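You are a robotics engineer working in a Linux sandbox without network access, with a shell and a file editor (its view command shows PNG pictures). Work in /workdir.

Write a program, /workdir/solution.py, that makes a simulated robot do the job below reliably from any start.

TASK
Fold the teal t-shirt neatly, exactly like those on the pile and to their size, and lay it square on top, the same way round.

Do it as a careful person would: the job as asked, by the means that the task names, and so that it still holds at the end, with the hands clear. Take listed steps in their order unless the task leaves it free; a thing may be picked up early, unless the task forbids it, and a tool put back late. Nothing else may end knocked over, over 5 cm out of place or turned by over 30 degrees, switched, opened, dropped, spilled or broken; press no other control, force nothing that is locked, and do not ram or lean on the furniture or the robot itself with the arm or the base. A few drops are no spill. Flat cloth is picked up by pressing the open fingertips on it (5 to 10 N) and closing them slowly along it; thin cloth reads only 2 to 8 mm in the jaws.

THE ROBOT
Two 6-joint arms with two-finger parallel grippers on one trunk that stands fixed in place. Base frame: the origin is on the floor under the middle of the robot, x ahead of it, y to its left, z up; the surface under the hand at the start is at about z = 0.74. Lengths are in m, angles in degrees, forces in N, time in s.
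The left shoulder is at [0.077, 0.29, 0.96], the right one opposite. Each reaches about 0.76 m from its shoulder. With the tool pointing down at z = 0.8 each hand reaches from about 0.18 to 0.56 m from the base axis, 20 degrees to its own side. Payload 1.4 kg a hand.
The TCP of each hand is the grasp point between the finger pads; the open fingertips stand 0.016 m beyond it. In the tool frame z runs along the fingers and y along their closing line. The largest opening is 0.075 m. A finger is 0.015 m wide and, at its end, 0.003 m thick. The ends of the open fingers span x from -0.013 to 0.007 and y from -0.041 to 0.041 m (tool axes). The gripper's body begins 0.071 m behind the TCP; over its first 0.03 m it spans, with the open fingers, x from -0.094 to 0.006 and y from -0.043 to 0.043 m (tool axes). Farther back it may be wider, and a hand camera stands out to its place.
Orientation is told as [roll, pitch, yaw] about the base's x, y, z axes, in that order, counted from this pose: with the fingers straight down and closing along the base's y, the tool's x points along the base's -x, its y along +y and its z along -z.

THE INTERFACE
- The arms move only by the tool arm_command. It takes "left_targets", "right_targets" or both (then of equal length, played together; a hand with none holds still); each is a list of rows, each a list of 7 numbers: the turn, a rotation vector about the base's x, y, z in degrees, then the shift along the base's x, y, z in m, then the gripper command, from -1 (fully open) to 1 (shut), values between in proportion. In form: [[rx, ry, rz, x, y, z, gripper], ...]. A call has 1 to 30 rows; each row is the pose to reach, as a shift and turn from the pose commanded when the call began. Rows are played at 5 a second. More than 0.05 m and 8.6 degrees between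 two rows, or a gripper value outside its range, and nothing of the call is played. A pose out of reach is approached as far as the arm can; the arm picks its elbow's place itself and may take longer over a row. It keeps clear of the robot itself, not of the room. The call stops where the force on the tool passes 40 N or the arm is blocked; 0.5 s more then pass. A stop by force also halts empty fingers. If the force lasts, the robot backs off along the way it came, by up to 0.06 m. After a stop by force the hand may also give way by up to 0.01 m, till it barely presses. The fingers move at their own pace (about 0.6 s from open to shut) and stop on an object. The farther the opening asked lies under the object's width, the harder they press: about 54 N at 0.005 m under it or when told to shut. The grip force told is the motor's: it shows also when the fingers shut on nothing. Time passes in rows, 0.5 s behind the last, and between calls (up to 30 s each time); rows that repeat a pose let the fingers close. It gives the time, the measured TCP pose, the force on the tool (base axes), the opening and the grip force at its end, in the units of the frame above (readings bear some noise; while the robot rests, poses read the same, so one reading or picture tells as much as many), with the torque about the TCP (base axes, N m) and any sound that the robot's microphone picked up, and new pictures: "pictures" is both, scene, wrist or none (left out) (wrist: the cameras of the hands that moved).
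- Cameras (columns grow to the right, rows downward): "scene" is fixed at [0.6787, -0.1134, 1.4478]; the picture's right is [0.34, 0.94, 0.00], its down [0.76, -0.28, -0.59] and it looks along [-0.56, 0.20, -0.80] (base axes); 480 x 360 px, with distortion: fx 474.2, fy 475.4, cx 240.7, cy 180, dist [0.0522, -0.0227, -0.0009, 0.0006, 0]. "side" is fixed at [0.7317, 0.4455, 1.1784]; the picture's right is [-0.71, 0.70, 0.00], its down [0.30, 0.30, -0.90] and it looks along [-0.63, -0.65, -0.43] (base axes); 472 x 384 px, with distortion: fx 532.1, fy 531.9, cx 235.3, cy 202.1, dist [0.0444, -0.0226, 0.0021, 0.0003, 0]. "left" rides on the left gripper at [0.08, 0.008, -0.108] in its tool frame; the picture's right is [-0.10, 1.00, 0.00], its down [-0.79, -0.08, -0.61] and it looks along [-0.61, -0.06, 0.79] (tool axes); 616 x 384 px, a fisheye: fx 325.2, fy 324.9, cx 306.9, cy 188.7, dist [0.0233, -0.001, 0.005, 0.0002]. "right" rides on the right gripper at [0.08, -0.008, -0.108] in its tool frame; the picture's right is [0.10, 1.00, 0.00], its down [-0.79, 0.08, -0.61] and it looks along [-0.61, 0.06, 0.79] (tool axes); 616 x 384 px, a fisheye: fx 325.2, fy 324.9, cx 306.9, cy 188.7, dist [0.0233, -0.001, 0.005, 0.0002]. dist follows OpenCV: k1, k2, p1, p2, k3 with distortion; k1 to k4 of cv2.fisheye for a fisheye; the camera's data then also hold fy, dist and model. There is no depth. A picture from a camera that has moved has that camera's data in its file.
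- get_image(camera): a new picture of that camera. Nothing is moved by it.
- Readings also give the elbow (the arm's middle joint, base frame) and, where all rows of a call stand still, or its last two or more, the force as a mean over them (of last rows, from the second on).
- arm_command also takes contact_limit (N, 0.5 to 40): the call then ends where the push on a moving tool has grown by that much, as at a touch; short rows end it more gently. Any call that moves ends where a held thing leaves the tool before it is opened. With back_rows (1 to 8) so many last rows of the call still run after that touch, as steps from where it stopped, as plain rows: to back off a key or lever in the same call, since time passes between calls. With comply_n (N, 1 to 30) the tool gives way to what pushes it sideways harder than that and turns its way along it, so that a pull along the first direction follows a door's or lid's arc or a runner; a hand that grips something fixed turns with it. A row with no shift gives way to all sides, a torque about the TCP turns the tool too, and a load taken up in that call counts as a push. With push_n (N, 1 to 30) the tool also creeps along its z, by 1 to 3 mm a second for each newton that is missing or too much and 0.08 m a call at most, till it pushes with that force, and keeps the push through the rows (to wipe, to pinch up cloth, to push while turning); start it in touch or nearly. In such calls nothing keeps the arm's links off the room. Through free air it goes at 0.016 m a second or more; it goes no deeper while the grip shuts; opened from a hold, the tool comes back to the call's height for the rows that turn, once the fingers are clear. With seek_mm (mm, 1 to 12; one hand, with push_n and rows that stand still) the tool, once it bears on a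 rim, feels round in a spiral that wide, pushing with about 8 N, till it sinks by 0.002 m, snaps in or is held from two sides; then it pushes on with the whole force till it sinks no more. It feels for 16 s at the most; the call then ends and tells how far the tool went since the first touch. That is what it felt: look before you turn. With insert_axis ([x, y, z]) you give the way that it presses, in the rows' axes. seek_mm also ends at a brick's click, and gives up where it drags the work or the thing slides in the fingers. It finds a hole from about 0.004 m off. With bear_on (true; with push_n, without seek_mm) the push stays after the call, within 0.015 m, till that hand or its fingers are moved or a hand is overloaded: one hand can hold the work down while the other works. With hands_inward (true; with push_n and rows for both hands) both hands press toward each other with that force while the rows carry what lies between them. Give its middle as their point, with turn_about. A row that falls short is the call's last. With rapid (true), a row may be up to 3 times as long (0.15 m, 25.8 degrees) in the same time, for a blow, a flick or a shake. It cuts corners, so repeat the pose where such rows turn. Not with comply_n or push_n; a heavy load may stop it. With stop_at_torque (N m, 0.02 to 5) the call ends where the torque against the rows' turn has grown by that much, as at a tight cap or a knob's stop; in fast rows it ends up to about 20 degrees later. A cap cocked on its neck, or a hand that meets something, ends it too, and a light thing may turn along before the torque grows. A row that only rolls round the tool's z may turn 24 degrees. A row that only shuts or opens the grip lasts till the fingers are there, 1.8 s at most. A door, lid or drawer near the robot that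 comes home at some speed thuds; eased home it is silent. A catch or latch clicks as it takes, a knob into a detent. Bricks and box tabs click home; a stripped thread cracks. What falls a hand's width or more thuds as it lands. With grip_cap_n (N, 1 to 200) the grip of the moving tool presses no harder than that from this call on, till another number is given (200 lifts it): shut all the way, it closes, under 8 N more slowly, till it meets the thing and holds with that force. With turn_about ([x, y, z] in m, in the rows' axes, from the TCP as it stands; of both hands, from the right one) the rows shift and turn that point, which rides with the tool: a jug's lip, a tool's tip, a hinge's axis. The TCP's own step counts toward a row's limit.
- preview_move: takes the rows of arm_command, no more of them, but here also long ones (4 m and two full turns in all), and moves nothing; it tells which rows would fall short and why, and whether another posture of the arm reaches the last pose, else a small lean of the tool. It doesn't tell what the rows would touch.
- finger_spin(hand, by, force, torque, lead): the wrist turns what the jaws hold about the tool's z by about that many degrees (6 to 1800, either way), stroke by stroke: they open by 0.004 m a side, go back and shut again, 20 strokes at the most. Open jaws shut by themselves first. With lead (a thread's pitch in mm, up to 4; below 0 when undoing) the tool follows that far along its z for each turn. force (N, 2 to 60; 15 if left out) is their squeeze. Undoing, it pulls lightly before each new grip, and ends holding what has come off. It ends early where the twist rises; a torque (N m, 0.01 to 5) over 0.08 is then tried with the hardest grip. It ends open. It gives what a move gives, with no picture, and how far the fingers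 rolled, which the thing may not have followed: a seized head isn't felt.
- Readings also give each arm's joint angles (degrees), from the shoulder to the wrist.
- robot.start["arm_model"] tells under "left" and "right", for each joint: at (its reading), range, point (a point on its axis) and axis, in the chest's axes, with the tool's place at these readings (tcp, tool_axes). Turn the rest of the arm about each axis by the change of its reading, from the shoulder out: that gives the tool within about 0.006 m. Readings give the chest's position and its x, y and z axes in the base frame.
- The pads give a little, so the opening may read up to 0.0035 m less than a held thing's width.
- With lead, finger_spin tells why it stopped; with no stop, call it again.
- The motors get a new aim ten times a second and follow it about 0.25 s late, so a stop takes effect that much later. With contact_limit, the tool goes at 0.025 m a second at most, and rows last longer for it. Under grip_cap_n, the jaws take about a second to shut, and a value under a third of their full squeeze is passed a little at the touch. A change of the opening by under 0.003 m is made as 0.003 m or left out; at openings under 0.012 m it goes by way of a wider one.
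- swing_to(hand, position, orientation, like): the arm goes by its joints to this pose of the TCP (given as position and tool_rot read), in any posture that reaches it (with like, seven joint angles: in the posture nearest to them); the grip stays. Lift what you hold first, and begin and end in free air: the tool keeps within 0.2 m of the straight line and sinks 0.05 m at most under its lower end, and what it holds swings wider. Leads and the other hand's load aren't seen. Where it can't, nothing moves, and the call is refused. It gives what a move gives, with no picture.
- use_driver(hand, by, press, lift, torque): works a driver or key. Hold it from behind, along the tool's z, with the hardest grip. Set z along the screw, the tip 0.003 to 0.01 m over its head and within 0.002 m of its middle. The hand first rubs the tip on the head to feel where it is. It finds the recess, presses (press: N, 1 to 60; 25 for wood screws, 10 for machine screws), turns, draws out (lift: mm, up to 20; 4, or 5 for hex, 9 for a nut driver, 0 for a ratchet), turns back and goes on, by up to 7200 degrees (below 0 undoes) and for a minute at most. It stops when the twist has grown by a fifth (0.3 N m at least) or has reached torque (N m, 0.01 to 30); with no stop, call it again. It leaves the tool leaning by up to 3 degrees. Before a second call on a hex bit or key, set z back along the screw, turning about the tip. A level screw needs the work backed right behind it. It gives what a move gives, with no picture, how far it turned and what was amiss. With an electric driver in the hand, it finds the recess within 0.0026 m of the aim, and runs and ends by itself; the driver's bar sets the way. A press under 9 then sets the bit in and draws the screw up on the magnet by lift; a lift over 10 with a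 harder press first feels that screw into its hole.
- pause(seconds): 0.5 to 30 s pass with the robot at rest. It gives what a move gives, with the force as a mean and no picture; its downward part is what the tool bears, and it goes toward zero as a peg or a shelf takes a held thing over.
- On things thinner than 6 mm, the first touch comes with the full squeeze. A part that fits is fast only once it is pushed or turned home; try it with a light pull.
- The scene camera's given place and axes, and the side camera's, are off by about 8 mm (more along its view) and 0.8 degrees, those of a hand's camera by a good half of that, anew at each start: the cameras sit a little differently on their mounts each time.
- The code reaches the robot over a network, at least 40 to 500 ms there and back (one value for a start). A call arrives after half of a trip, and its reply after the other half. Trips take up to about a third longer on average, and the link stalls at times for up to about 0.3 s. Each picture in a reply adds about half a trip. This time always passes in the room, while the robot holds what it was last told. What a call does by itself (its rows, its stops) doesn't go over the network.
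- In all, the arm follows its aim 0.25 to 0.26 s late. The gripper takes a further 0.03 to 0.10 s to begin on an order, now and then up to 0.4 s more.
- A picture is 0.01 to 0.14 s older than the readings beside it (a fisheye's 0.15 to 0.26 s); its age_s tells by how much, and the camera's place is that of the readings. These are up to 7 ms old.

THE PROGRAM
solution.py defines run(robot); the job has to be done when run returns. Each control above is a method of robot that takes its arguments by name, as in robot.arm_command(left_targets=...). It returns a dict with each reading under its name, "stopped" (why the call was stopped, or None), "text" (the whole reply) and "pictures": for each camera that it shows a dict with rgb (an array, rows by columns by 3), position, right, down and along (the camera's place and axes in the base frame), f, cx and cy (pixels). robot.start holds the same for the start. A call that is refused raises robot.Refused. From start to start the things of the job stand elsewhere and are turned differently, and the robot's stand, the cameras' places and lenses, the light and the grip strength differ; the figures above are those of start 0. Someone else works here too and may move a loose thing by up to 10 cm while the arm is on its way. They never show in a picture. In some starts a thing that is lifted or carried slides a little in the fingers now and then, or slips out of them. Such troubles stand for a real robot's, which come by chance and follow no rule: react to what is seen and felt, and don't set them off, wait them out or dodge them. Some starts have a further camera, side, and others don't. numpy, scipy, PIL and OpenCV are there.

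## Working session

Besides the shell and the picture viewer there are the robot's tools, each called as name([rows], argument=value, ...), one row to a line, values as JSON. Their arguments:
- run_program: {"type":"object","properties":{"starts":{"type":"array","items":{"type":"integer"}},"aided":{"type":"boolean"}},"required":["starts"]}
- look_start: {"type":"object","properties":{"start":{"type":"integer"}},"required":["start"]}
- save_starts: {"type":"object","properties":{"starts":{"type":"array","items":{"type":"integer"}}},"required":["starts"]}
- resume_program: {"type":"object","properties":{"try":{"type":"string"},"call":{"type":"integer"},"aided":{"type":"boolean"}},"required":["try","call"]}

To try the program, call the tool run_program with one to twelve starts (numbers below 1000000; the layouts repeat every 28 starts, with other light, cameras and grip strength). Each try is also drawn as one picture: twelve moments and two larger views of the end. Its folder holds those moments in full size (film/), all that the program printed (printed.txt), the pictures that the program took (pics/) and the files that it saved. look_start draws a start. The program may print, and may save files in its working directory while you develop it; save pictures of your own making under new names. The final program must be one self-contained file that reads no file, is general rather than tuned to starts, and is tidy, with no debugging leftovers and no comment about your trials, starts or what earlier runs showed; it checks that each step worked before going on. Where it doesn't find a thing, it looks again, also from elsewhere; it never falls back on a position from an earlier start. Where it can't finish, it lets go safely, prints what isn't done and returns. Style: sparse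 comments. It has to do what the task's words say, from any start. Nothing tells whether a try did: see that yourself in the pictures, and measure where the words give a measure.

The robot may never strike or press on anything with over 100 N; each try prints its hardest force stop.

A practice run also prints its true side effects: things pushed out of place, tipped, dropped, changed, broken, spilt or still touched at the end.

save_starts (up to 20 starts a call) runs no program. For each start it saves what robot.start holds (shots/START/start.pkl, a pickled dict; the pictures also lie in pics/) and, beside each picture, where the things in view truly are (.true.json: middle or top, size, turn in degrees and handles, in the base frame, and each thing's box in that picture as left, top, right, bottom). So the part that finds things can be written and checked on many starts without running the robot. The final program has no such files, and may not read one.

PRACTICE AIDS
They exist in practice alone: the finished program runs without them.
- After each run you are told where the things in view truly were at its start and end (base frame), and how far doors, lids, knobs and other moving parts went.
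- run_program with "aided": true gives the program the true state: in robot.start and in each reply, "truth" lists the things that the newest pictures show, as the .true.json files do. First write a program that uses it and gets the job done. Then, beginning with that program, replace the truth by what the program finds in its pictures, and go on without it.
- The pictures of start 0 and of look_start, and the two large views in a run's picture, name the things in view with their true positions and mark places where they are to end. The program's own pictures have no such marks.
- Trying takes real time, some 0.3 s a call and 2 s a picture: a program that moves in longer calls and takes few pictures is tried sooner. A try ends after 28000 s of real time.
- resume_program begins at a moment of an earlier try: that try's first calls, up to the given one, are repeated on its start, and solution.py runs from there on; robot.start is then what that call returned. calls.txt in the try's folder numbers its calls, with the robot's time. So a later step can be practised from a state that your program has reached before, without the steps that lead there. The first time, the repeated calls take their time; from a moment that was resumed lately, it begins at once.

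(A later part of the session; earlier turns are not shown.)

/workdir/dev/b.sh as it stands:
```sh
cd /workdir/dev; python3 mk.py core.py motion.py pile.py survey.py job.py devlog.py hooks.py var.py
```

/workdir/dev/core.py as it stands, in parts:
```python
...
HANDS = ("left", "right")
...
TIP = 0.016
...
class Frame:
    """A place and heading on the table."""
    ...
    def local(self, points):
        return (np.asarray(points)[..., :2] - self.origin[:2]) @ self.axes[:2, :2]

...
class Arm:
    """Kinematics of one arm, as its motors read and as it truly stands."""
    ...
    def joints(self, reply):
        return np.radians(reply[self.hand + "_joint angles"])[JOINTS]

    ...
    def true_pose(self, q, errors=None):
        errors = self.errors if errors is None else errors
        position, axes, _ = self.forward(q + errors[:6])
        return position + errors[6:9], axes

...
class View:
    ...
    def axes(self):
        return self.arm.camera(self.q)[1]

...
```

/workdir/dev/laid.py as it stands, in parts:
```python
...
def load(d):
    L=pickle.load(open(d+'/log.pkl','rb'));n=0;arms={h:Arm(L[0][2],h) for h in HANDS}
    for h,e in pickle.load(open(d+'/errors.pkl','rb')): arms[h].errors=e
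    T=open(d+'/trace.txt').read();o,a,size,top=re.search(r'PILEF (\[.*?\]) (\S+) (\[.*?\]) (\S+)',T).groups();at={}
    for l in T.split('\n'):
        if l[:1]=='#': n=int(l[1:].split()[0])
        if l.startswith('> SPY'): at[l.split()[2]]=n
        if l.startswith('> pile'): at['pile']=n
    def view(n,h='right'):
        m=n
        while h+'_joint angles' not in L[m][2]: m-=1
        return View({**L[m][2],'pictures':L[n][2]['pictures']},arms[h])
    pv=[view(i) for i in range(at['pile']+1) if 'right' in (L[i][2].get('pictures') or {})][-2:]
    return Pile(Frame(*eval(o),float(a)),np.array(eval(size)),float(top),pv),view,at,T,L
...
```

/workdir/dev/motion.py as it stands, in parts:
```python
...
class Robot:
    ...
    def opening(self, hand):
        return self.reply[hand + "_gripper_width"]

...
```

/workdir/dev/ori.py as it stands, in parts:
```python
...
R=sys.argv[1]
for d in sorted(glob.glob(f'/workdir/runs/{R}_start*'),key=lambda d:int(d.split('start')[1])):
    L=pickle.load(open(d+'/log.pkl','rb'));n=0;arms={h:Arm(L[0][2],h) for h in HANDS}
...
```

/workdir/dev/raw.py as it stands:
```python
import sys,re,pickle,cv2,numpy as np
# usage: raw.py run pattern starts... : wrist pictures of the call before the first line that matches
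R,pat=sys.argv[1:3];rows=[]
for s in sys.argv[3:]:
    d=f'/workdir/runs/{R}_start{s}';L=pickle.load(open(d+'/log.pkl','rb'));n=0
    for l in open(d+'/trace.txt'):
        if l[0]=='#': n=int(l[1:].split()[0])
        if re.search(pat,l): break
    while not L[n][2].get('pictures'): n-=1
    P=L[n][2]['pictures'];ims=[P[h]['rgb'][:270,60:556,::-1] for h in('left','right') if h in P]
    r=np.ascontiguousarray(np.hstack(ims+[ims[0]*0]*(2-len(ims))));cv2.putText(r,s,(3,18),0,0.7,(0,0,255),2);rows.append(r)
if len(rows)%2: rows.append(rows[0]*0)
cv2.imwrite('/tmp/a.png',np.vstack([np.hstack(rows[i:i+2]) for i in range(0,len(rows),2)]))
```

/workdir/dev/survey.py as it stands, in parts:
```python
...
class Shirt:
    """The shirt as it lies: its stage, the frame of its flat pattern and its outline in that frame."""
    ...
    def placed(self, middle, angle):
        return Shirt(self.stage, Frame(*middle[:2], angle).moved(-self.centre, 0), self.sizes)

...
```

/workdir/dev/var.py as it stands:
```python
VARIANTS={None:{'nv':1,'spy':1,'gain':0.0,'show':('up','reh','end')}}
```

View /tmp/a.png

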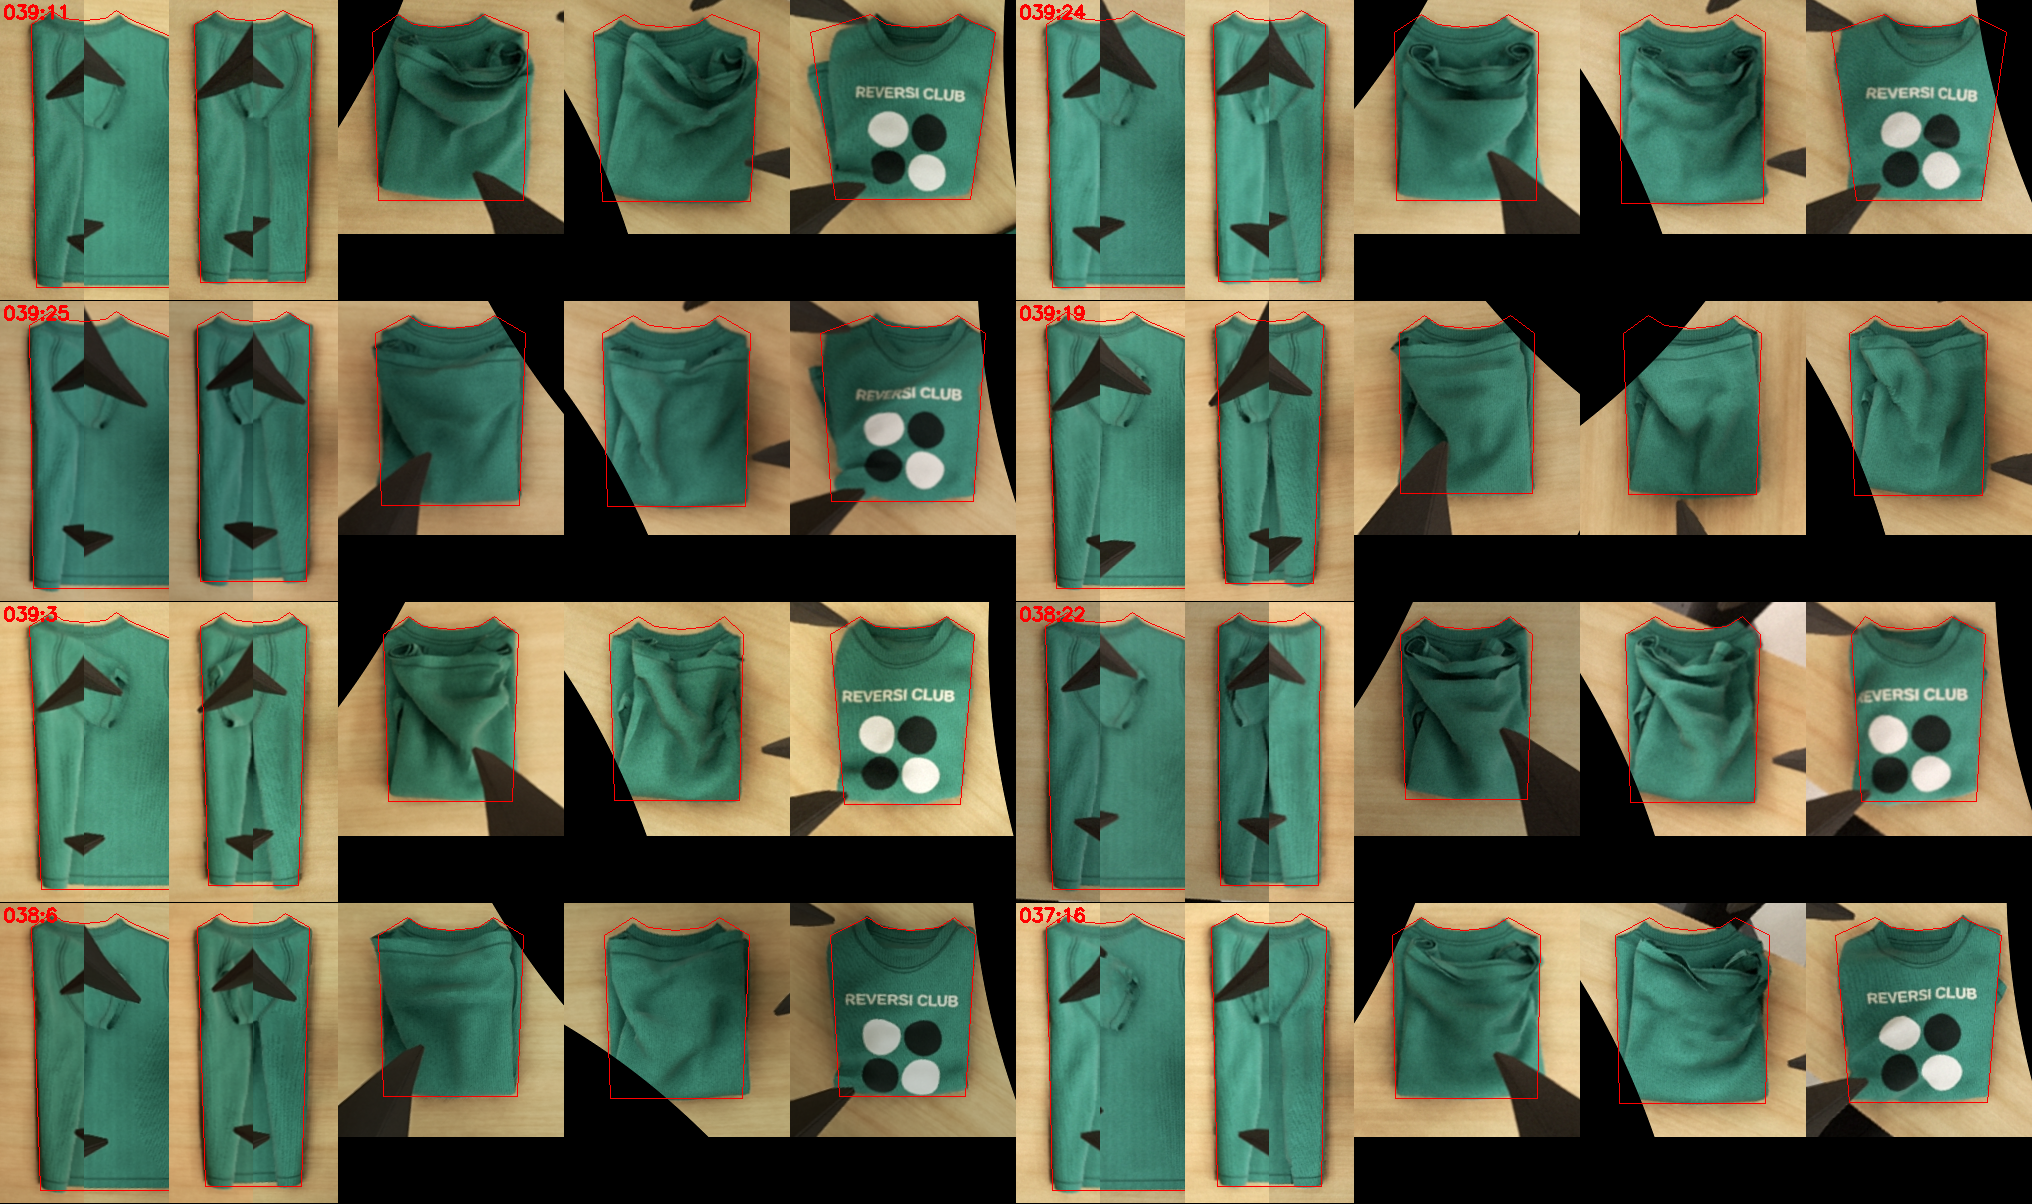

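```bash
cd /workdir/dev; cat > hem.py <<'EOF'
import sys,re,pickle,cv2,glob,numpy as np
from laid import *
out=[]
for d in sum([glob.glob(f'/workdir/runs/{R}_start*') for R in sys.argv[1:]],[]):
    L=pickle.load(open(d+'/log.pkl','rb'));arms={h:Arm(L[0][2],h) for h in HANDS}
    for h,e in pickle.load(open(d+'/errors.pkl','rb')): arms[h].errors=e
    n=0;sh=None;T=open(d+'/trace.txt').read().split('\n')
    for i,l in enumerate(T):
        if l[:1]=='#': n=int(l[1:].split()[0])
        m=re.match(r'> SHIRT (strip) \[(.*?)\] (\S+) \[(.*?)\]',l)
        if m: sh=Shirt(m[1],Frame(0,0,0),np.array(m[4].split(),float)/1e3).placed(np.array(m[2].split(),float)/1e3,np.radians(float(m[3])));n0=n
        if l.startswith('> TRUE strip'): ts=eval(l.split(None,4)[4])
        if l.startswith('> TRUE packet'): tp=eval(l.split(None,4)[4]);break
    else: continue
    ks=[k for k in range(n0,n) if all(L[k][2].get(h+'_gripper_width',1)<.012 for h in HANDS)]
    def tip(k,h):
        p,ax=arms[h].true_pose(arms[h].joints(L[k][2]));z=sh.frame.axes.T@ax[:,2];return np.r_[sh.frame.local(p+TIP*ax[:,2])*1e3,np.degrees(np.arcsin(z[:2]))].round().astype(int)
    a,b=ks[0],ks[-1];lo,hi=sh.sizes[1]*1e3-18,sh.sizes[2]*1e3-20
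    f=lambda k,w:'%3d %3d (%2d,%3d|%2d,%3d)'%(tip(k,'left')[1]-w,tip(k,'right')[1]+w,*tip(k,'left')[2:],*tip(k,'right')[2:])
    out.append((sh.middle[1],'%s y%4d %s w%.1f %.1f -> %s u%d %d hem %s'%(d[14:].replace('_start',':').ljust(6),sh.middle[1]*1e3,f(a,lo),*[L[a][2][h+'_gripper_width']*1e3 for h in HANDS],f(b,hi),tip(b,'left')[0],tip(b,'right')[0],str([t[1] for t in ts[:2]])+str(tp[:2]).replace(' ',''))))
for _,l in sorted(out): print(l)
EOF
python3 hem.py 038 039
```

```text
038:6  y -34   0  -2 (-1,-33|-1, 33) w5.3 7.7 ->  -6   7 (15,-34|12, 34) u346 345 hem [-74, 60][[427,-71],[421,65]]
039:25 y -32   2   0 (-1,-33|-1, 34) w5.2 4.1 ->  -3   2 (10,-33| 9, 33) u332 332 hem [-79, 65][[394,-80],[400,56]]
039:19 y   1   0   0 (-1,-33|-2, 33) w4.9 4.9 -> -11   9 (19,-35| 9, 34) u347 348 hem [-61, 62][[421,-59],[410,59]]
038:0  y  21  -1  -1 (-1,-34|-1, 33) w4.8 8.4 ->  -3   3 (10,-33|12, 33) u334 335 hem [-69, 63][[402,-66],[410,66]]
039:21 y  29   0   0 (-1,-33|-2, 33) w3.4 8.2 ->  -6   5 (17,-34|15, 34) u346 347 hem [-68, 72][[409,-52],[410,65]]
038:21 y  30   1  -1 (-1,-33|-1, 33) w4.4 8.2 ->  -5   4 (16,-34|12, 33) u344 344 hem [-45, 59][[414,-43],[409,62]]
039:3  y  38  -1  -6 (-1,-33|-1, 32) w8.0 4.0 ->  -2   3 (12,-33|12, 33) u346 346 hem [-56, 67][[400,-50],[390,70]]
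038:3  y  39   0  -6 (-1,-33|-1, 32) w8.4 4.0 ->   0   0 (12,-33|12, 33) u343 346 hem [-60, 72][[396,-37],[383,65]]
038:23 y  53  -1  -2 ( 0,-33|-1, 33) w4.6 4.3 ->  -4   1 (12,-33|14, 33) u342 340 hem [-77, 66][[392,-70],[381,64]]
038:9  y  59   0   0 (-1,-33|-1, 33) w6.2 7.4 ->  -4   8 ( 7,-34|19, 34) u347 342 hem [-63, 63][[423,-47],[415,69]]
039:4  y  63   0  -1 (-1,-33|-1, 33) w4.8 4.8 -> -11  11 ( 7,-34|19, 35) u341 338 hem [-62, 69][[416,-38],[386,76]]
038:4  y  64   1  -2 (-1,-33|-1, 33) w4.1 4.1 ->  -6   8 ( 7,-34|19, 34) u339 338 hem [-38, 68][[420,-26],[411,61]]
038:24 y  76  -1  -1 (-1,-33|-1, 33) w8.1 4.5 ->  -2   3 (10,-33|19, 34) u340 340 hem [-70, 71][[391,-58],[394,63]]
039:15 y  77   1  -1 (-1,-33|-1, 33) w8.7 4.6 ->  -1   2 (19,-33|10, 33) u349 349 hem [-32, 72][[419,-19],[402,73]]
039:24 y  79  -3  -1 ( 0,-33|-1, 33) w5.0 7.6 ->  -3   4 ( 7,-33|22, 33) u342 342 hem [-71, 62][[385,-55],[385,63]]
038:15 y  81   1  -1 (-1,-33|-1, 33) w8.1 4.5 ->  -5   6 (19,-34| 7, 34) u342 343 hem [-56, 66][[416,-46],[408,69]]
038:7  y  89  -2  -1 (-1,-34|-1, 33) w6.3 7.8 ->  -6   7 ( 7,-34|16, 34) u336 334 hem [-70, 66][[389,-62],[391,70]]
039:11 y  91   2  -1 (-1,-32|-1, 33) w3.8 4.7 ->  -4   3 ( 5,-33|17, 34) u334 330 hem [-41, 66][[408,-31],[399,71]]
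038:22 y  92   1   0 (-1,-33|-1, 33) w5.0 3.6 ->  -4   5 (17,-33|31, 34) u350 351 hem [-54, 61][[405,-39],[399,57]]
038:11 y  93   1  -1 (-1,-33| 0, 33) w3.8 4.9 ->  -2   5 ( 5,-33|19, 34) u336 334 hem [-33, 63][[421,-12],[392,74]]
```

```bash
cd /workdir/dev; python3 raw.py 039 '^> TRUE strip' 24 11 >/dev/null; cp /tmp/a.png /tmp/b.png; cat > /tmp/h.py <<'EOF'
import pickle,cv2,numpy as np
rows=[]
for s in (24,11):
    d=f'/workdir/runs/039_start{s}';L=pickle.load(open(d+'/log.pkl','rb'));n=0;st=0
    for l in open(d+'/trace.txt'):
        if l[0]=='#': n=int(l[1:].split()[0])
        if l.startswith('> SHIRT strip'): st=1
        if st and l.startswith('> still'): break
    P=L[n][2]['pictures'];rows.append(np.hstack([P[h]['rgb'][:300,:,::-1] for h in P]))
cv2.imwrite('/tmp/a.png',np.vstack(rows))
EOF
python3 /tmp/h.py; ls old; head -c 600 e2.py e3.py e4.py e5.py | cut -c1-200
```

```text
alt_024.py
alt_025.py
alt_026.py
alt_030.py
base0.py
cam.py
common.py
core.py
devlog.py
e1.py
e10.py
e2.py
e3.py
e4.py
e5.py
e6.py
e7.py
e8.py
e9.py
grid.py
job_020.py
job_021.py
job_022.py
job_023.py
job_026.py
job_028.py
job_030.py
job_035.py
job_037.py
job_038.py
kin.py
lib.py
mk.py
motion.py
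reach.py
seg.py
survey.py
survey_026.py
t1.py
t2.py
t3.py
t4.py
t5.py
t6.py
t7.py
t8.py
==> e2.py <==


def run(raw):
    raw=Logged(raw);np.set_printoptions(suppress=True,linewidth=200,precision=4)
    try: experiment(raw)
    finally: raw.save()
def experiment(raw):
    force,rows,ds={13:(6,4,(.012,.02,.03)),19:(3,4,(.012,.02,.03)),21:(9,8,(.012,.02,.03)),22:(6,1,(.016,.025,.04))}[layout(raw)]
    robot=Robot(raw);shirt=survey(robot)
    for u,d in zip((0.06,0.13,0.2),ds):
        gap=0.010
        def aims(h,z,**k):
            return Aim(shirt.at(u,SIDE[h]*(0.166+(gap-d)/2),z),shirt.tool(0,10 if u>0.15 else 0),d+gap).but(**k)
        views=robot.look({h:aims(h,TABLE+0.05) for h in HANDS})

==> e3.py <==

def other(h): return 'right' if h=='left' else 'left'
def least_lean(arm,frame,points,yaw=0,roll=0):
    for lean in range(0,46,3):
        if all(arm.reaches(Aim(p,frame.tool(yaw,lean,roll)).tcp,frame.tool(yaw,lean,roll)) for p in points): return lean
    return 45
def pinch(robot,grips,force=6,rows=4):
    # grips: hand -> (inner finger point, outward direction, span, axes)
    op={h:Aim(p+o*w/2,R,w) for h,(p,o,w,R) in grips.items()}
    shut={h:Aim(p+o*0.002,R,0,force) for h,(p,o,w,R) in grips.items()}
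    robot.move({h:a.but(UP*0.04) for h,a in op.items()},{**{h:a.but(UP*0.006) for h,a in
==> e4.py <==

def other(h): return 'right' if h=='left' else 'left'
def ok(arm,p,R): return arm.reaches(Aim(p,R).tcp,R)
def least_lean(arm,frame,points,yaw=0,roll=0):
    for lean in range(0,46,3):
        if all(ok(arm,p,frame.tool(yaw,lean,roll)) for p in points): return lean
    return 45
def stretch(arm,p,R):
    out=(p-arm.points[0])*[1,1,0];ax=np.cross(out,UP)/np.linalg.norm(out)
    for a in range(0,60,3):
        if ok(arm,p,turn(np.radians(a)*ax)@R): break
    return turn(np.radians(a)*ax)@R
def pinch(robot,grips,force=6,rows=4):
    op={h:Aim(p+o*w/2,R,w) for h,(p,o,w,R) in grips.items()}
    shu
==> e5.py <==

def other(h): return 'right' if h=='left' else 'left'
def ok(arm,p,R): return arm.reaches(Aim(p,R).tcp,R)
def least_lean(arm,frame,points,yaw=0,roll=0):
    for lean in range(0,46,3):
        if all(ok(arm,p,frame.tool(yaw,lean,roll)) for p in points): return lean
    return 45
def stretch(arm,p,R):
    out=(p-arm.points[0])*[1,1,0];ax=np.cross(out,UP)/np.linalg.norm(out)
    for a in range(0,60,3):
        if ok(arm,p,turn(np.radians(a)*ax)@R): break
    return turn(np.radians(a)*ax)@R
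def pinch(robot,grips,force=6,rows=4):
    op={h:Aim(p+o*w/2,R,w) for h,(p,o,w,R) in grips.items()}
    shu
```

View /tmp/a.png

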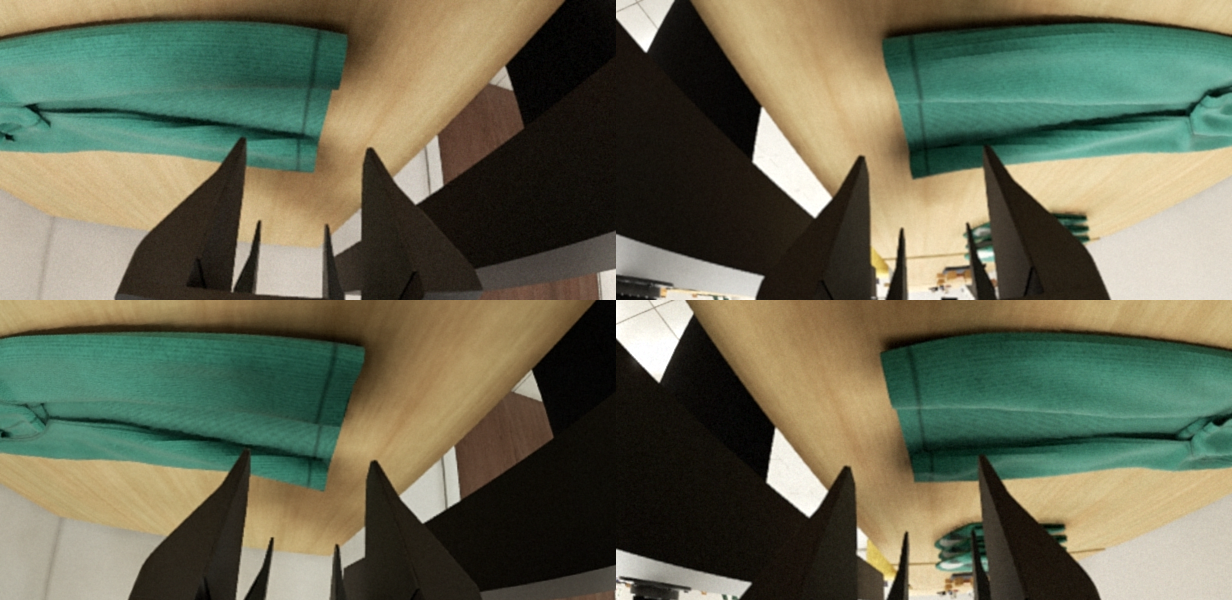

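```bash
cd /workdir/dev; sed -n '/def side_fold\|def fold_side/,/^def [a-z_]*hem\|^def experiment/p' e4.py e5.py | cut -c1-220 | head -50; sed -n '/def experiment/,$p' e3.py | cut -c1-220; ls ../runs | sed 's/_start/:/' | tr '\n' ' ' | cut -c1-900
```

```text
def experiment(raw):
    P=dict(d=0.036,vf=0.088,uh=0.04,h=0.8,roll=0)
    P.update({13:{},19:dict(roll=40),14:dict(roll=40,h=0.5),22:dict(uh=0.07,d=0.032,roll=20)}[layout(raw)])
    robot=Robot(raw);shirt=survey(robot)
    box=[[0,.0945],[.44,.0945],[.44,-.0945],[0,-.0945]]
    for far in HANDS:
        fold_side(robot,shirt,far,P)
        topview(overview(robot,shirt),shirt,'top_'+far,lines=[box]);tr(raw,shirt)
002:1 004:0 005:1 006:0 006:13 006:21 007:13 007:19 007:21 007:22 008:13 008:14 008:19 008:22 009:0 009:13 009:17 009:19 011:101 011:129 011:157 011:185 011:213 011:241 011:269 011:297 011:325 011:353 011:45 011:73 012:101 012:129 012:157 012:185 012:213 012:241 012:269 012:297 012:325 012:353 012:45 012:73 013:10 013:16 013:2 013:23 013:25 013:27 014:101 014:129 014:157 014:185 014:45 014:73 015:101 015:129 015:157 015:185 015:45 015:73 016:101 016:129 016:157 016:185 016:45 016:73 017:101 017:129 017:157 017:185 017:213 017:241 017:269 017:297 017:45 017:73 018:0 018:1 018:2 018:3 018:4 018:5 018:6 018:7 018:8 018:9 019:0 019:1 019:16 019:19 019:2 019:25 020:0 020:1 020:10 020:2 020:25 020:7 021:0 021:1 021:10 021:19 021:25 021:7 022:101 022:129 022:157 022:185 022:45 022:73 023:0 023:1 023:10 023:17 023:2 023:25 024:101 024:129 024:157 024:185 024:213 024:241 024:269 024:297 024:45 02
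```

```bash
cd /workdir/dev; sed -n '/^def fold_side/,/^def experiment/p' e3.py | cut -c1-240; grep -n 'def ' e4.py e5.py | cut -c1-80 | tr '\n' ' '; for s in 13 14 19 22; do echo "== $s"; grep -E '   !|TRUTH' ../runs/008_start$s/trace.txt | cut -c1-210 | head -8; done; python3 -c "
import cv2,glob,numpy as np
ims=[cv2.imread(f) for f in sorted(glob.glob('/workdir/runs/008_start*/top_*.png'))]
print(len(ims));ims=[cv2.resize(i,(700,350),interpolation=cv2.INTER_AREA) for i in ims];ims+=[ims[0]*0]*(len(ims)%2)
cv2.imwrite('/tmp/a.png',np.vstack([np.hstack(ims[i:i+2]) for i in range(0,len(ims),2)]))"
```

```text
def fold_side(robot,shirt,far,P):
    s=SIDE[far];near=other(far);d=P['d'];vf=P['vf']
    spots={near:(P['uh'],0.1665-d),far:(0.315,0.248-d)}
    out=s*shirt.axes[:,1];grips={};lean={}
    for h,(u,v) in spots.items():
        lean[h]=least_lean(robot.arms[h],shirt,[shirt.at(u,s*v),shirt.at(u,s*(2*vf-v-0.03))])
        grips[h]=(shirt.at(u,s*v,TABLE+0.001+0.005*np.sin(np.radians(lean[h]))),out,d+0.008,shirt.tool(0,lean[h]))
    robot.robot.say('lean',lean)
    robot.move({h:Aim(p+UP*0.08,R,w) for h,(p,o,w,R) in grips.items()})
    held=pinch(robot,grips)
    legs=[]
    for phi in np.linspace(0,np.pi,11)[1:]:
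        leg={}
        for h,(u,v) in spots.items():
            r=v-vf;t=phi/np.pi
            roll=s*P['roll']*t if h==near else 0
            leg[h]=Aim(shirt.at(u,s*(vf+r*np.cos(phi)),TABLE+0.002+P['h']*r*np.sin(phi)+0.012*min(1,t*4)),turn(np.radians(roll)*shirt.axes[:,0])@held[h].axes,0)
        legs.append(leg)
    robot.move(*legs[:5],look=True);robot.robot.get_image(camera='scene')
    robot.move(*legs[5:],look=True);robot.robot.get_image(camera='scene')
    end=legs[-1]
    robot.move({**{h:a.but(-out*0.018,opening=0.04) for h,a in end.items()},'rows':2},{h:a.but(-out*0.035+UP*0.012,opening=0.04) for h,a in end.items()},{h:a.but(-out*0.04+UP*0.08,opening=0.04) for h,a in end.items()},look=True)
def overview(robot,shirt):
    return robot.look({h:facing(h,0.29,0.12,0.97,shirt.at(0.2,0)) for h in HANDS})
def experiment(raw):
e4.py:2:def other(h): return 'right' if h=='left' else 'left' e4.py:3:def ok(arm,p,R): return arm.reaches(Aim(p,R).tcp,R) e4.py:4:def least_lean(arm,frame,points,yaw=0,roll=0): e4.py:8:def stretch(arm,p,R): e4.py:13:def pinch(robot,grips,force=6,rows=4): e4.py:18:def fold_one(robot,shirt,h,u,ve,P,roll=0): e4.py:34:def overview(robot,shirt): e4.py:36:def experiment(raw): e5.py:2:def other(h): return 'right' if h=='left' else 'left' e5.py:3:def ok(arm,p,R): return arm.reaches(Aim(p,R).tcp,R) e5.py:4:def least_lean(arm,frame,points,yaw=0,roll=0): e5.py:8:def stretch(arm,p,R): e5.py:13:def pinch(robot,grips,force=6,rows=4): e5.py:18:def fold_one(robot,shirt,h,u,ve,H,to=None,bulge=0,roll=0,n=10,d=0.036,v e5.py:34:def overview(robot,shirt): e5.py:39:def experiment(raw): == 13
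== 14
      ! right hand out of reach, approached as far as the arm can: row 11 (row 11: the arm would meet the other arm; short by 0.012 m and 2.0 degrees)
      ! right hand out of reach, approached as far as the arm can: row 1 (row 1: the arm would meet the other arm; short by 0.019 m and 1.0 degrees)
      ! taken
      ! taken
== 19
== 22
0Traceback (most recent call last):
  File "<string>", line 4, in <module>
    print(len(ims));ims=[cv2.resize(i,(700,350),interpolation=cv2.INTER_AREA) for i in ims];ims+=[ims[0]*0]*(len(ims)%2)
                                                                                                  ~~~^^^
IndexError: list index out of range
```

View /tmp/a.png

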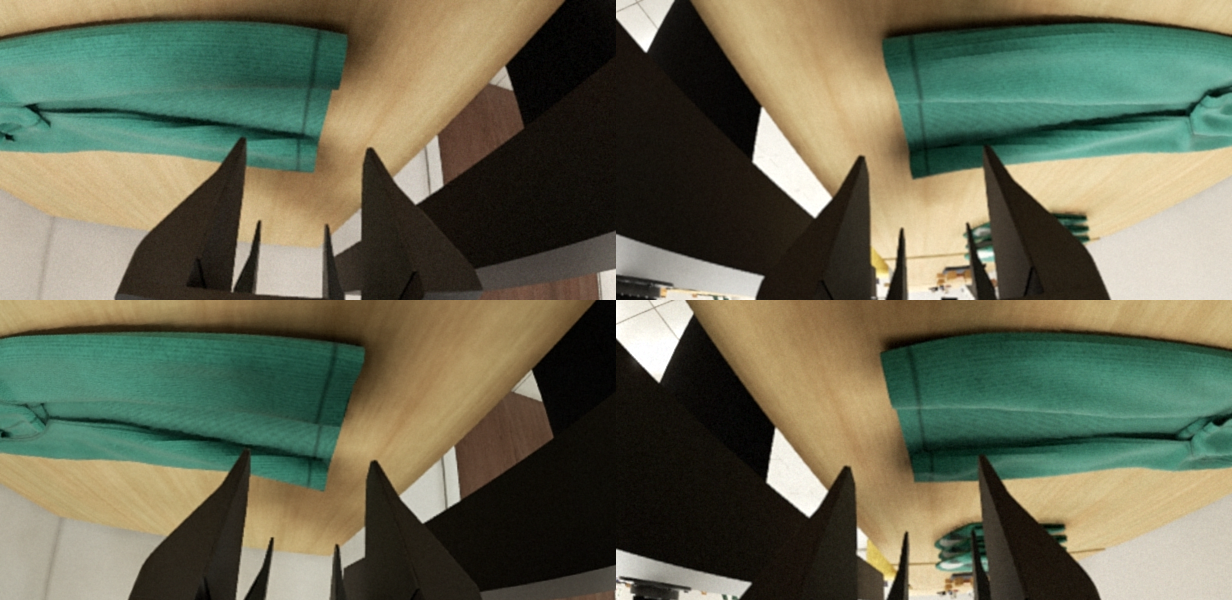

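```bash
cd /workdir/dev; sed -n '/def experiment/,$p' e4.py | cut -c1-240; sed -n '/def fold_one/,/def overview/p;/def experiment/,$p' e5.py | cut -c1-260; ls ../runs/009_start0 ../runs/011_start45 ../runs/012_start45 | tr '\n' ' '; cat e6.py | cut -c1-200 | tail -22
```

```text
def experiment(raw):
    P=dict(d=0.036,vf=0.088,h=0.8)
    spots={0:[(0.315,0.248),(0.275,0.223)],13:[(0.21,0.166),(0.14,0.166)],17:[(0.27,0.22),(0.33,0.257)],19:[(0.04,0.166),(0.36,0.22)]}[layout(raw)]
    robot=Robot(raw);shirt=survey(robot)
    if layout(raw)==17:P['h']=0.5
    box=[[0,.0945],[.44,.0945],[.44,-.0945],[0,-.0945]]
    views=[]
    for h,(u,ve) in zip(HANDS,spots):
        robot.move({other(h):facing(other(h),0.33,0.27,0.93,shirt.at(0.2,0))})
        fold_one(robot,shirt,h,u,ve,P)
        views+=overview(robot,shirt);tr(raw,shirt)
    topview(views,shirt,'top',lines=[box])
def fold_one(robot,shirt,h,u,ve,H,to=None,bulge=0,roll=0,n=10,d=0.036,vf=0.097,rel=1):
    s=SIDE[h];v=ve-d;out=s*shirt.axes[:,1];arm=robot.arms[h]
    u1,v1=to or (u,2*vf-v)
    lean=least_lean(arm,shirt,[shirt.at(u,s*v)])
    R=shirt.tool(0,lean);p=shirt.at(u,s*v,TABLE+0.001+0.005*np.sin(np.radians(lean)))
    robot.move({h:Aim(p+UP*0.08,R,d+0.008)})
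    pinch(robot,{h:(p,out,d+0.008,R)})
    R1=stretch(arm,shirt.at(u1,s*(v1-0.04),TABLE+0.03),turn(np.radians(s*roll)*shirt.axes[:,0])@R)
    legs=[]
    for t in np.linspace(0,1,n+1)[1:]:
        k=(1-np.cos(t*np.pi))/2*0.5+t*0.5;b=np.sin(t*np.pi)**0.6 if t<1 else 0
        legs.append({h:Aim(shirt.at(u+k*(u1-u)+bulge*b,s*(v+k*(v1-v)),TABLE+0.002+H*b+0.012*min(1,t*4)),turn(t*turn_vector(R1@R.T))@R,0)})
    robot.move(*legs,pace=0.048)
    a=legs[-1][h]
    if rel==1: robot.move({h:a.but(-out*0.018,opening=0.04),'rows':2},{h:a.but(-out*0.035+UP*0.012,opening=0.04)},{h:a.but(-out*0.02+UP*0.08,opening=0.04)})
    if rel==2: robot.move({h:a.but(-out*0.008,opening=0.02),'rows':2},{h:a.but(-out*0.045,opening=0.02),'rows':3},{h:a.but(-out*0.04+UP*0.08,opening=0.02)})
def overview(robot,shirt):
def experiment(raw):
    T=(0.325,0.254);M=(0.30,0.239);L=(0.28,0.226)
    V={45:[(*T,0.02),(*T,0.02)],73:[(*T,0.04),(*T,0.04)],101:[(*M,0.02),(*M,0.02)],129:[(*M,0.04),(*M,0.04)],
       157:[(*L,0.02),(*L,0.02)],185:[(*T,0.03,None,-0.03),(*T,0.03,None,-0.03)],213:[(*M,0.03,None,0,40),(*M,0.03,None,0,40)],241:[(*M,0.03,None,0,0,5),(*M,0.03,None,0,0,5)],
       269:0.03,297:0.06,325:[(*M,0.03,None,0.02),(*M,0.03,None,0.02)],353:[(*M,0.03,None,0,0,18),(*M,0.03,None,0,0,18)]}[number(raw)]
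    robot=Robot(raw);shirt=survey(robot)
    box=[[0,.0945],[.44,.0945],[.44,-.0945],[0,-.0945]]
    for i,h in enumerate(HANDS):
        robot.move({other(h):facing(other(h),0.33,0.27,0.93,shirt.at(0.2,0))})
        if isinstance(V,list): fold_one(robot,shirt,h,*V[i],rel=1+i)
        else:
            fold_one(robot,shirt,h,0.05,0.1665,0.025,rel=1+i)
            fold_one(robot,shirt,h,0.308,0.228,V,to=(0.325,-0.024),rel=1+i)
    views=overview(robot,shirt);tr(raw,shirt)
    topview(views,shirt,'top',z=TABLE+0.012,lines=[box],half=0.17,top=0.48,low=-0.03)
../runs/009_start0: calls.txt film film.png log.pkl pics printed.txt solution.py top.png trace.txt  ../runs/011_start45: calls.txt film film.png log.pkl pics printed.txt solution.py top.png trace.txt  ../runs/012_start45: calls.txt film film.png log.pkl pics printed.txt solution.py top.png trace.txt def slide(robot,a,b,spots,force):
    legs=[];n=int(np.ceil(max(a.gap(b,np.array([p for p in spots.values()]))/0.015,2)))
    frames=[Frame(*(a.origin+(b.origin-a.origin)*t)[:2],a.angle+t*wrap(b.angle-a.angle)) for t in np.linspace(0,1,n+1)]
    lean={h:max(least_lean(robot.arms[h],f,[f.at(*spots[h])]) for f in (a,b)) for h in spots}
    robot.robot.say('lean',lean)
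    pose=lambda f,z,press:{h:Aim(f.at(*spots[h],TABLE+0.002+z+0.005*np.sin(np.radians(lean[h]))),f.tool(0,lean[h]),press=press) for h in spots}
    robot.move(pose(a,0.05,0),{**pose(a,0.006,0),'rows':2},{**pose(a,0,force),'rows':2},{'rows':1})
    robot.move(*[pose(f,0,force) for f in frames[1:]],{'rows':1})
    robot.move({**pose(b,0.004,0),'rows':2},pose(b,0.06,0))
def experiment(raw):
    N=number(raw)
    y,u,v,force={2:(0.10,0.14,0.11,4),16:(0.06,0.08,0.11,4),23:(0.04,0.16,0.11,2.5),25:(0,0.2,0.11,4),27:(0,0.16,0.12,6),10:(0,0.2,0.12,3)}[N]
    robot=Robot(raw);shirt=survey(robot);goal=Frame(0.22,y,0)
    slide(robot,shirt,goal,{h:(u,SIDE[h]*v) for h in HANDS},force)
    views=overview(robot,goal);tr(raw,goal)
    topview(views,goal,'top',lines=[PATTERN],top=0.52,half=0.3)
```

```bash
cd /workdir/dev; python3 -c "
import cv2,glob,numpy as np
ims=[cv2.imread(f'/workdir/runs/011_start{s}/top.png') for s in (269,297,73,129)]
cv2.imwrite('/tmp/a.png',cv2.resize(np.hstack(ims),None,fx=.7,fy=.7,interpolation=cv2.INTER_AREA))"; for s in 269 297 73 129; do grep TRUTH ../runs/011_start$s/trace.txt | cut -c1-330; done
```

```text
TRUTH  {'centre': [0.45, -0.006, 0.748], 'top_z': 0.784, 'own_corners': [[13, -80], [26, 83], [335, -24], [328, 7]], 'lies_open': 0.52, 'neck': [440, -1]}
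TRUTH  {'centre': [0.449, -0.005, 0.748], 'top_z': 0.776, 'own_corners': [[9, -89], [25, 83], [343, -3], [341, 40]], 'lies_open': 0.52, 'neck': [440, -3]}
TRUTH  {'centre': [0.451, -0.002, 0.748], 'top_z': 0.778, 'own_corners': [[14, -79], [27, 87], [346, 2], [325, 16]], 'lies_open': 0.52, 'neck': [441, 1]}
TRUTH  {'centre': [0.45, -0.004, 0.749], 'top_z': 0.775, 'own_corners': [[12, -82], [25, 72], [341, 5], [345, 41]], 'lies_open': 0.49, 'neck': [439, 0]}
```

View /tmp/a.png

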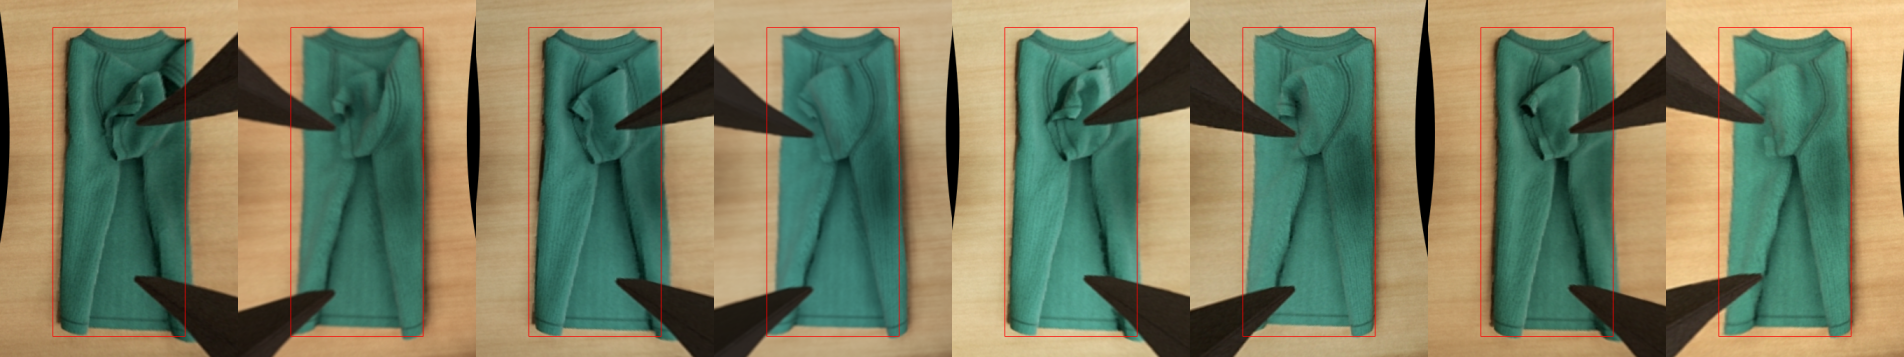

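```bash
cd /workdir/dev; cat > score.py <<'EOF'
import sys,re,glob,os,numpy as np,subprocess
Rs=sys.argv[1:] or [sorted(os.listdir("/workdir/runs"))[-1][:3]];A=[]
for R in Rs:
  for d in sorted(glob.glob(f'/workdir/runs/{R}_start*'),key=lambda d:int(d.split('start')[1])):
    T=open(d+'/trace.txt').read();m=re.search(r'TRUE end top (\S+) c (\[.*?\]) neck (\[.*?\]) cor (\[\[.*?\]\]) own (\[\[.*?\]\]) (\S+) moved (.*)',T);n=d.split('start')[1]
    ex=' '.join(sorted(set(re.findall(r'Unfinished: .*|\w+Error.*|! \w+ hand out.{0,0}|meet the [\w\' ]+|still [1-9]\d+',T))))[:90]
    if not m: print(n,ex);continue
    c=np.array(eval(m[4]),float);o=np.argsort(c[:,0]);a,b=(c[k][np.argsort(c[k][:,1])] for k in(o[:2],o[2:]));own=np.array(eval(m[5]));nk=eval(m[3])
    ax=b.mean(0)-a.mean(0);hd=np.degrees(np.arctan2(ax[1],ax[0]));dr=re.findall(r'DRIFT \[\s*\S+\s+(\S+)\s*\] (\S+)',T);ck=re.search(r'CHECK (\S+) \S+ .* (\S+) (\S+)',T)
    row=[*nk,hd,float(ck[2]),a[1,1]-a[0,1],b[1,1]-b[0,1],c[:,1].max()-94.5,-c[:,1].min()-94.5,a[:,0].min(),own[:2,0].max()-nk[0],float(m[1])*1e3-802]
    A.append(row)
    if len(Rs)==1: print(n.rjust(4),'neck %3d %3d hd %3d pr %3d wid %3d %3d over %3d %3d fold %4d hem %3d th %2d'%tuple(np.round(row)),'dr',*(dr[-1] if dr else ''),'off',ck[3],'' if not re.search('[1-9]',m[7]) else m[7],ex)
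A=np.array(A);F='%s neck %5.1f %4.1f hd %4.1f pr %4.1f wid %3d %3d over %3d %3d fold %4d hem %3d th %2d'
print(F%('mean',*A.mean(0)));print(F%('sd  ',*A.std(0)))
EOF
python3 score.py 037 038; python3 score.py 039 | tail -2; echo "VARIANTS={None:{'nv':1,'gain':1.0,'inset2':.027,'show':('packet','up','end')}}" > var.py; ./b.sh
```

```text
0 Unfinished: too many steps had to be repeated still 16 still 17 still 18
3 ! right hand out Unfinished: too many steps had to be repeated meet the robot's body still
mean neck  93.0 -3.6 hd -0.8 pr -1.9 wid 153 180 over  -4  -1 fold -115 hem  -4 th 41
sd   neck   6.7 14.2 hd  4.0 pr  4.5 wid   6  10 over   8  12 fold    7 hem   8 th  2
mean neck  99.6 -6.0 hd -0.2 pr -2.5 wid 153 191 over   0   2 fold -110 hem  -1 th 41
sd   neck   7.5 14.5 hd  3.6 pr  4.2 wid   7  17 over   8  16 fold    4 hem   8 th  3
46 keys
```

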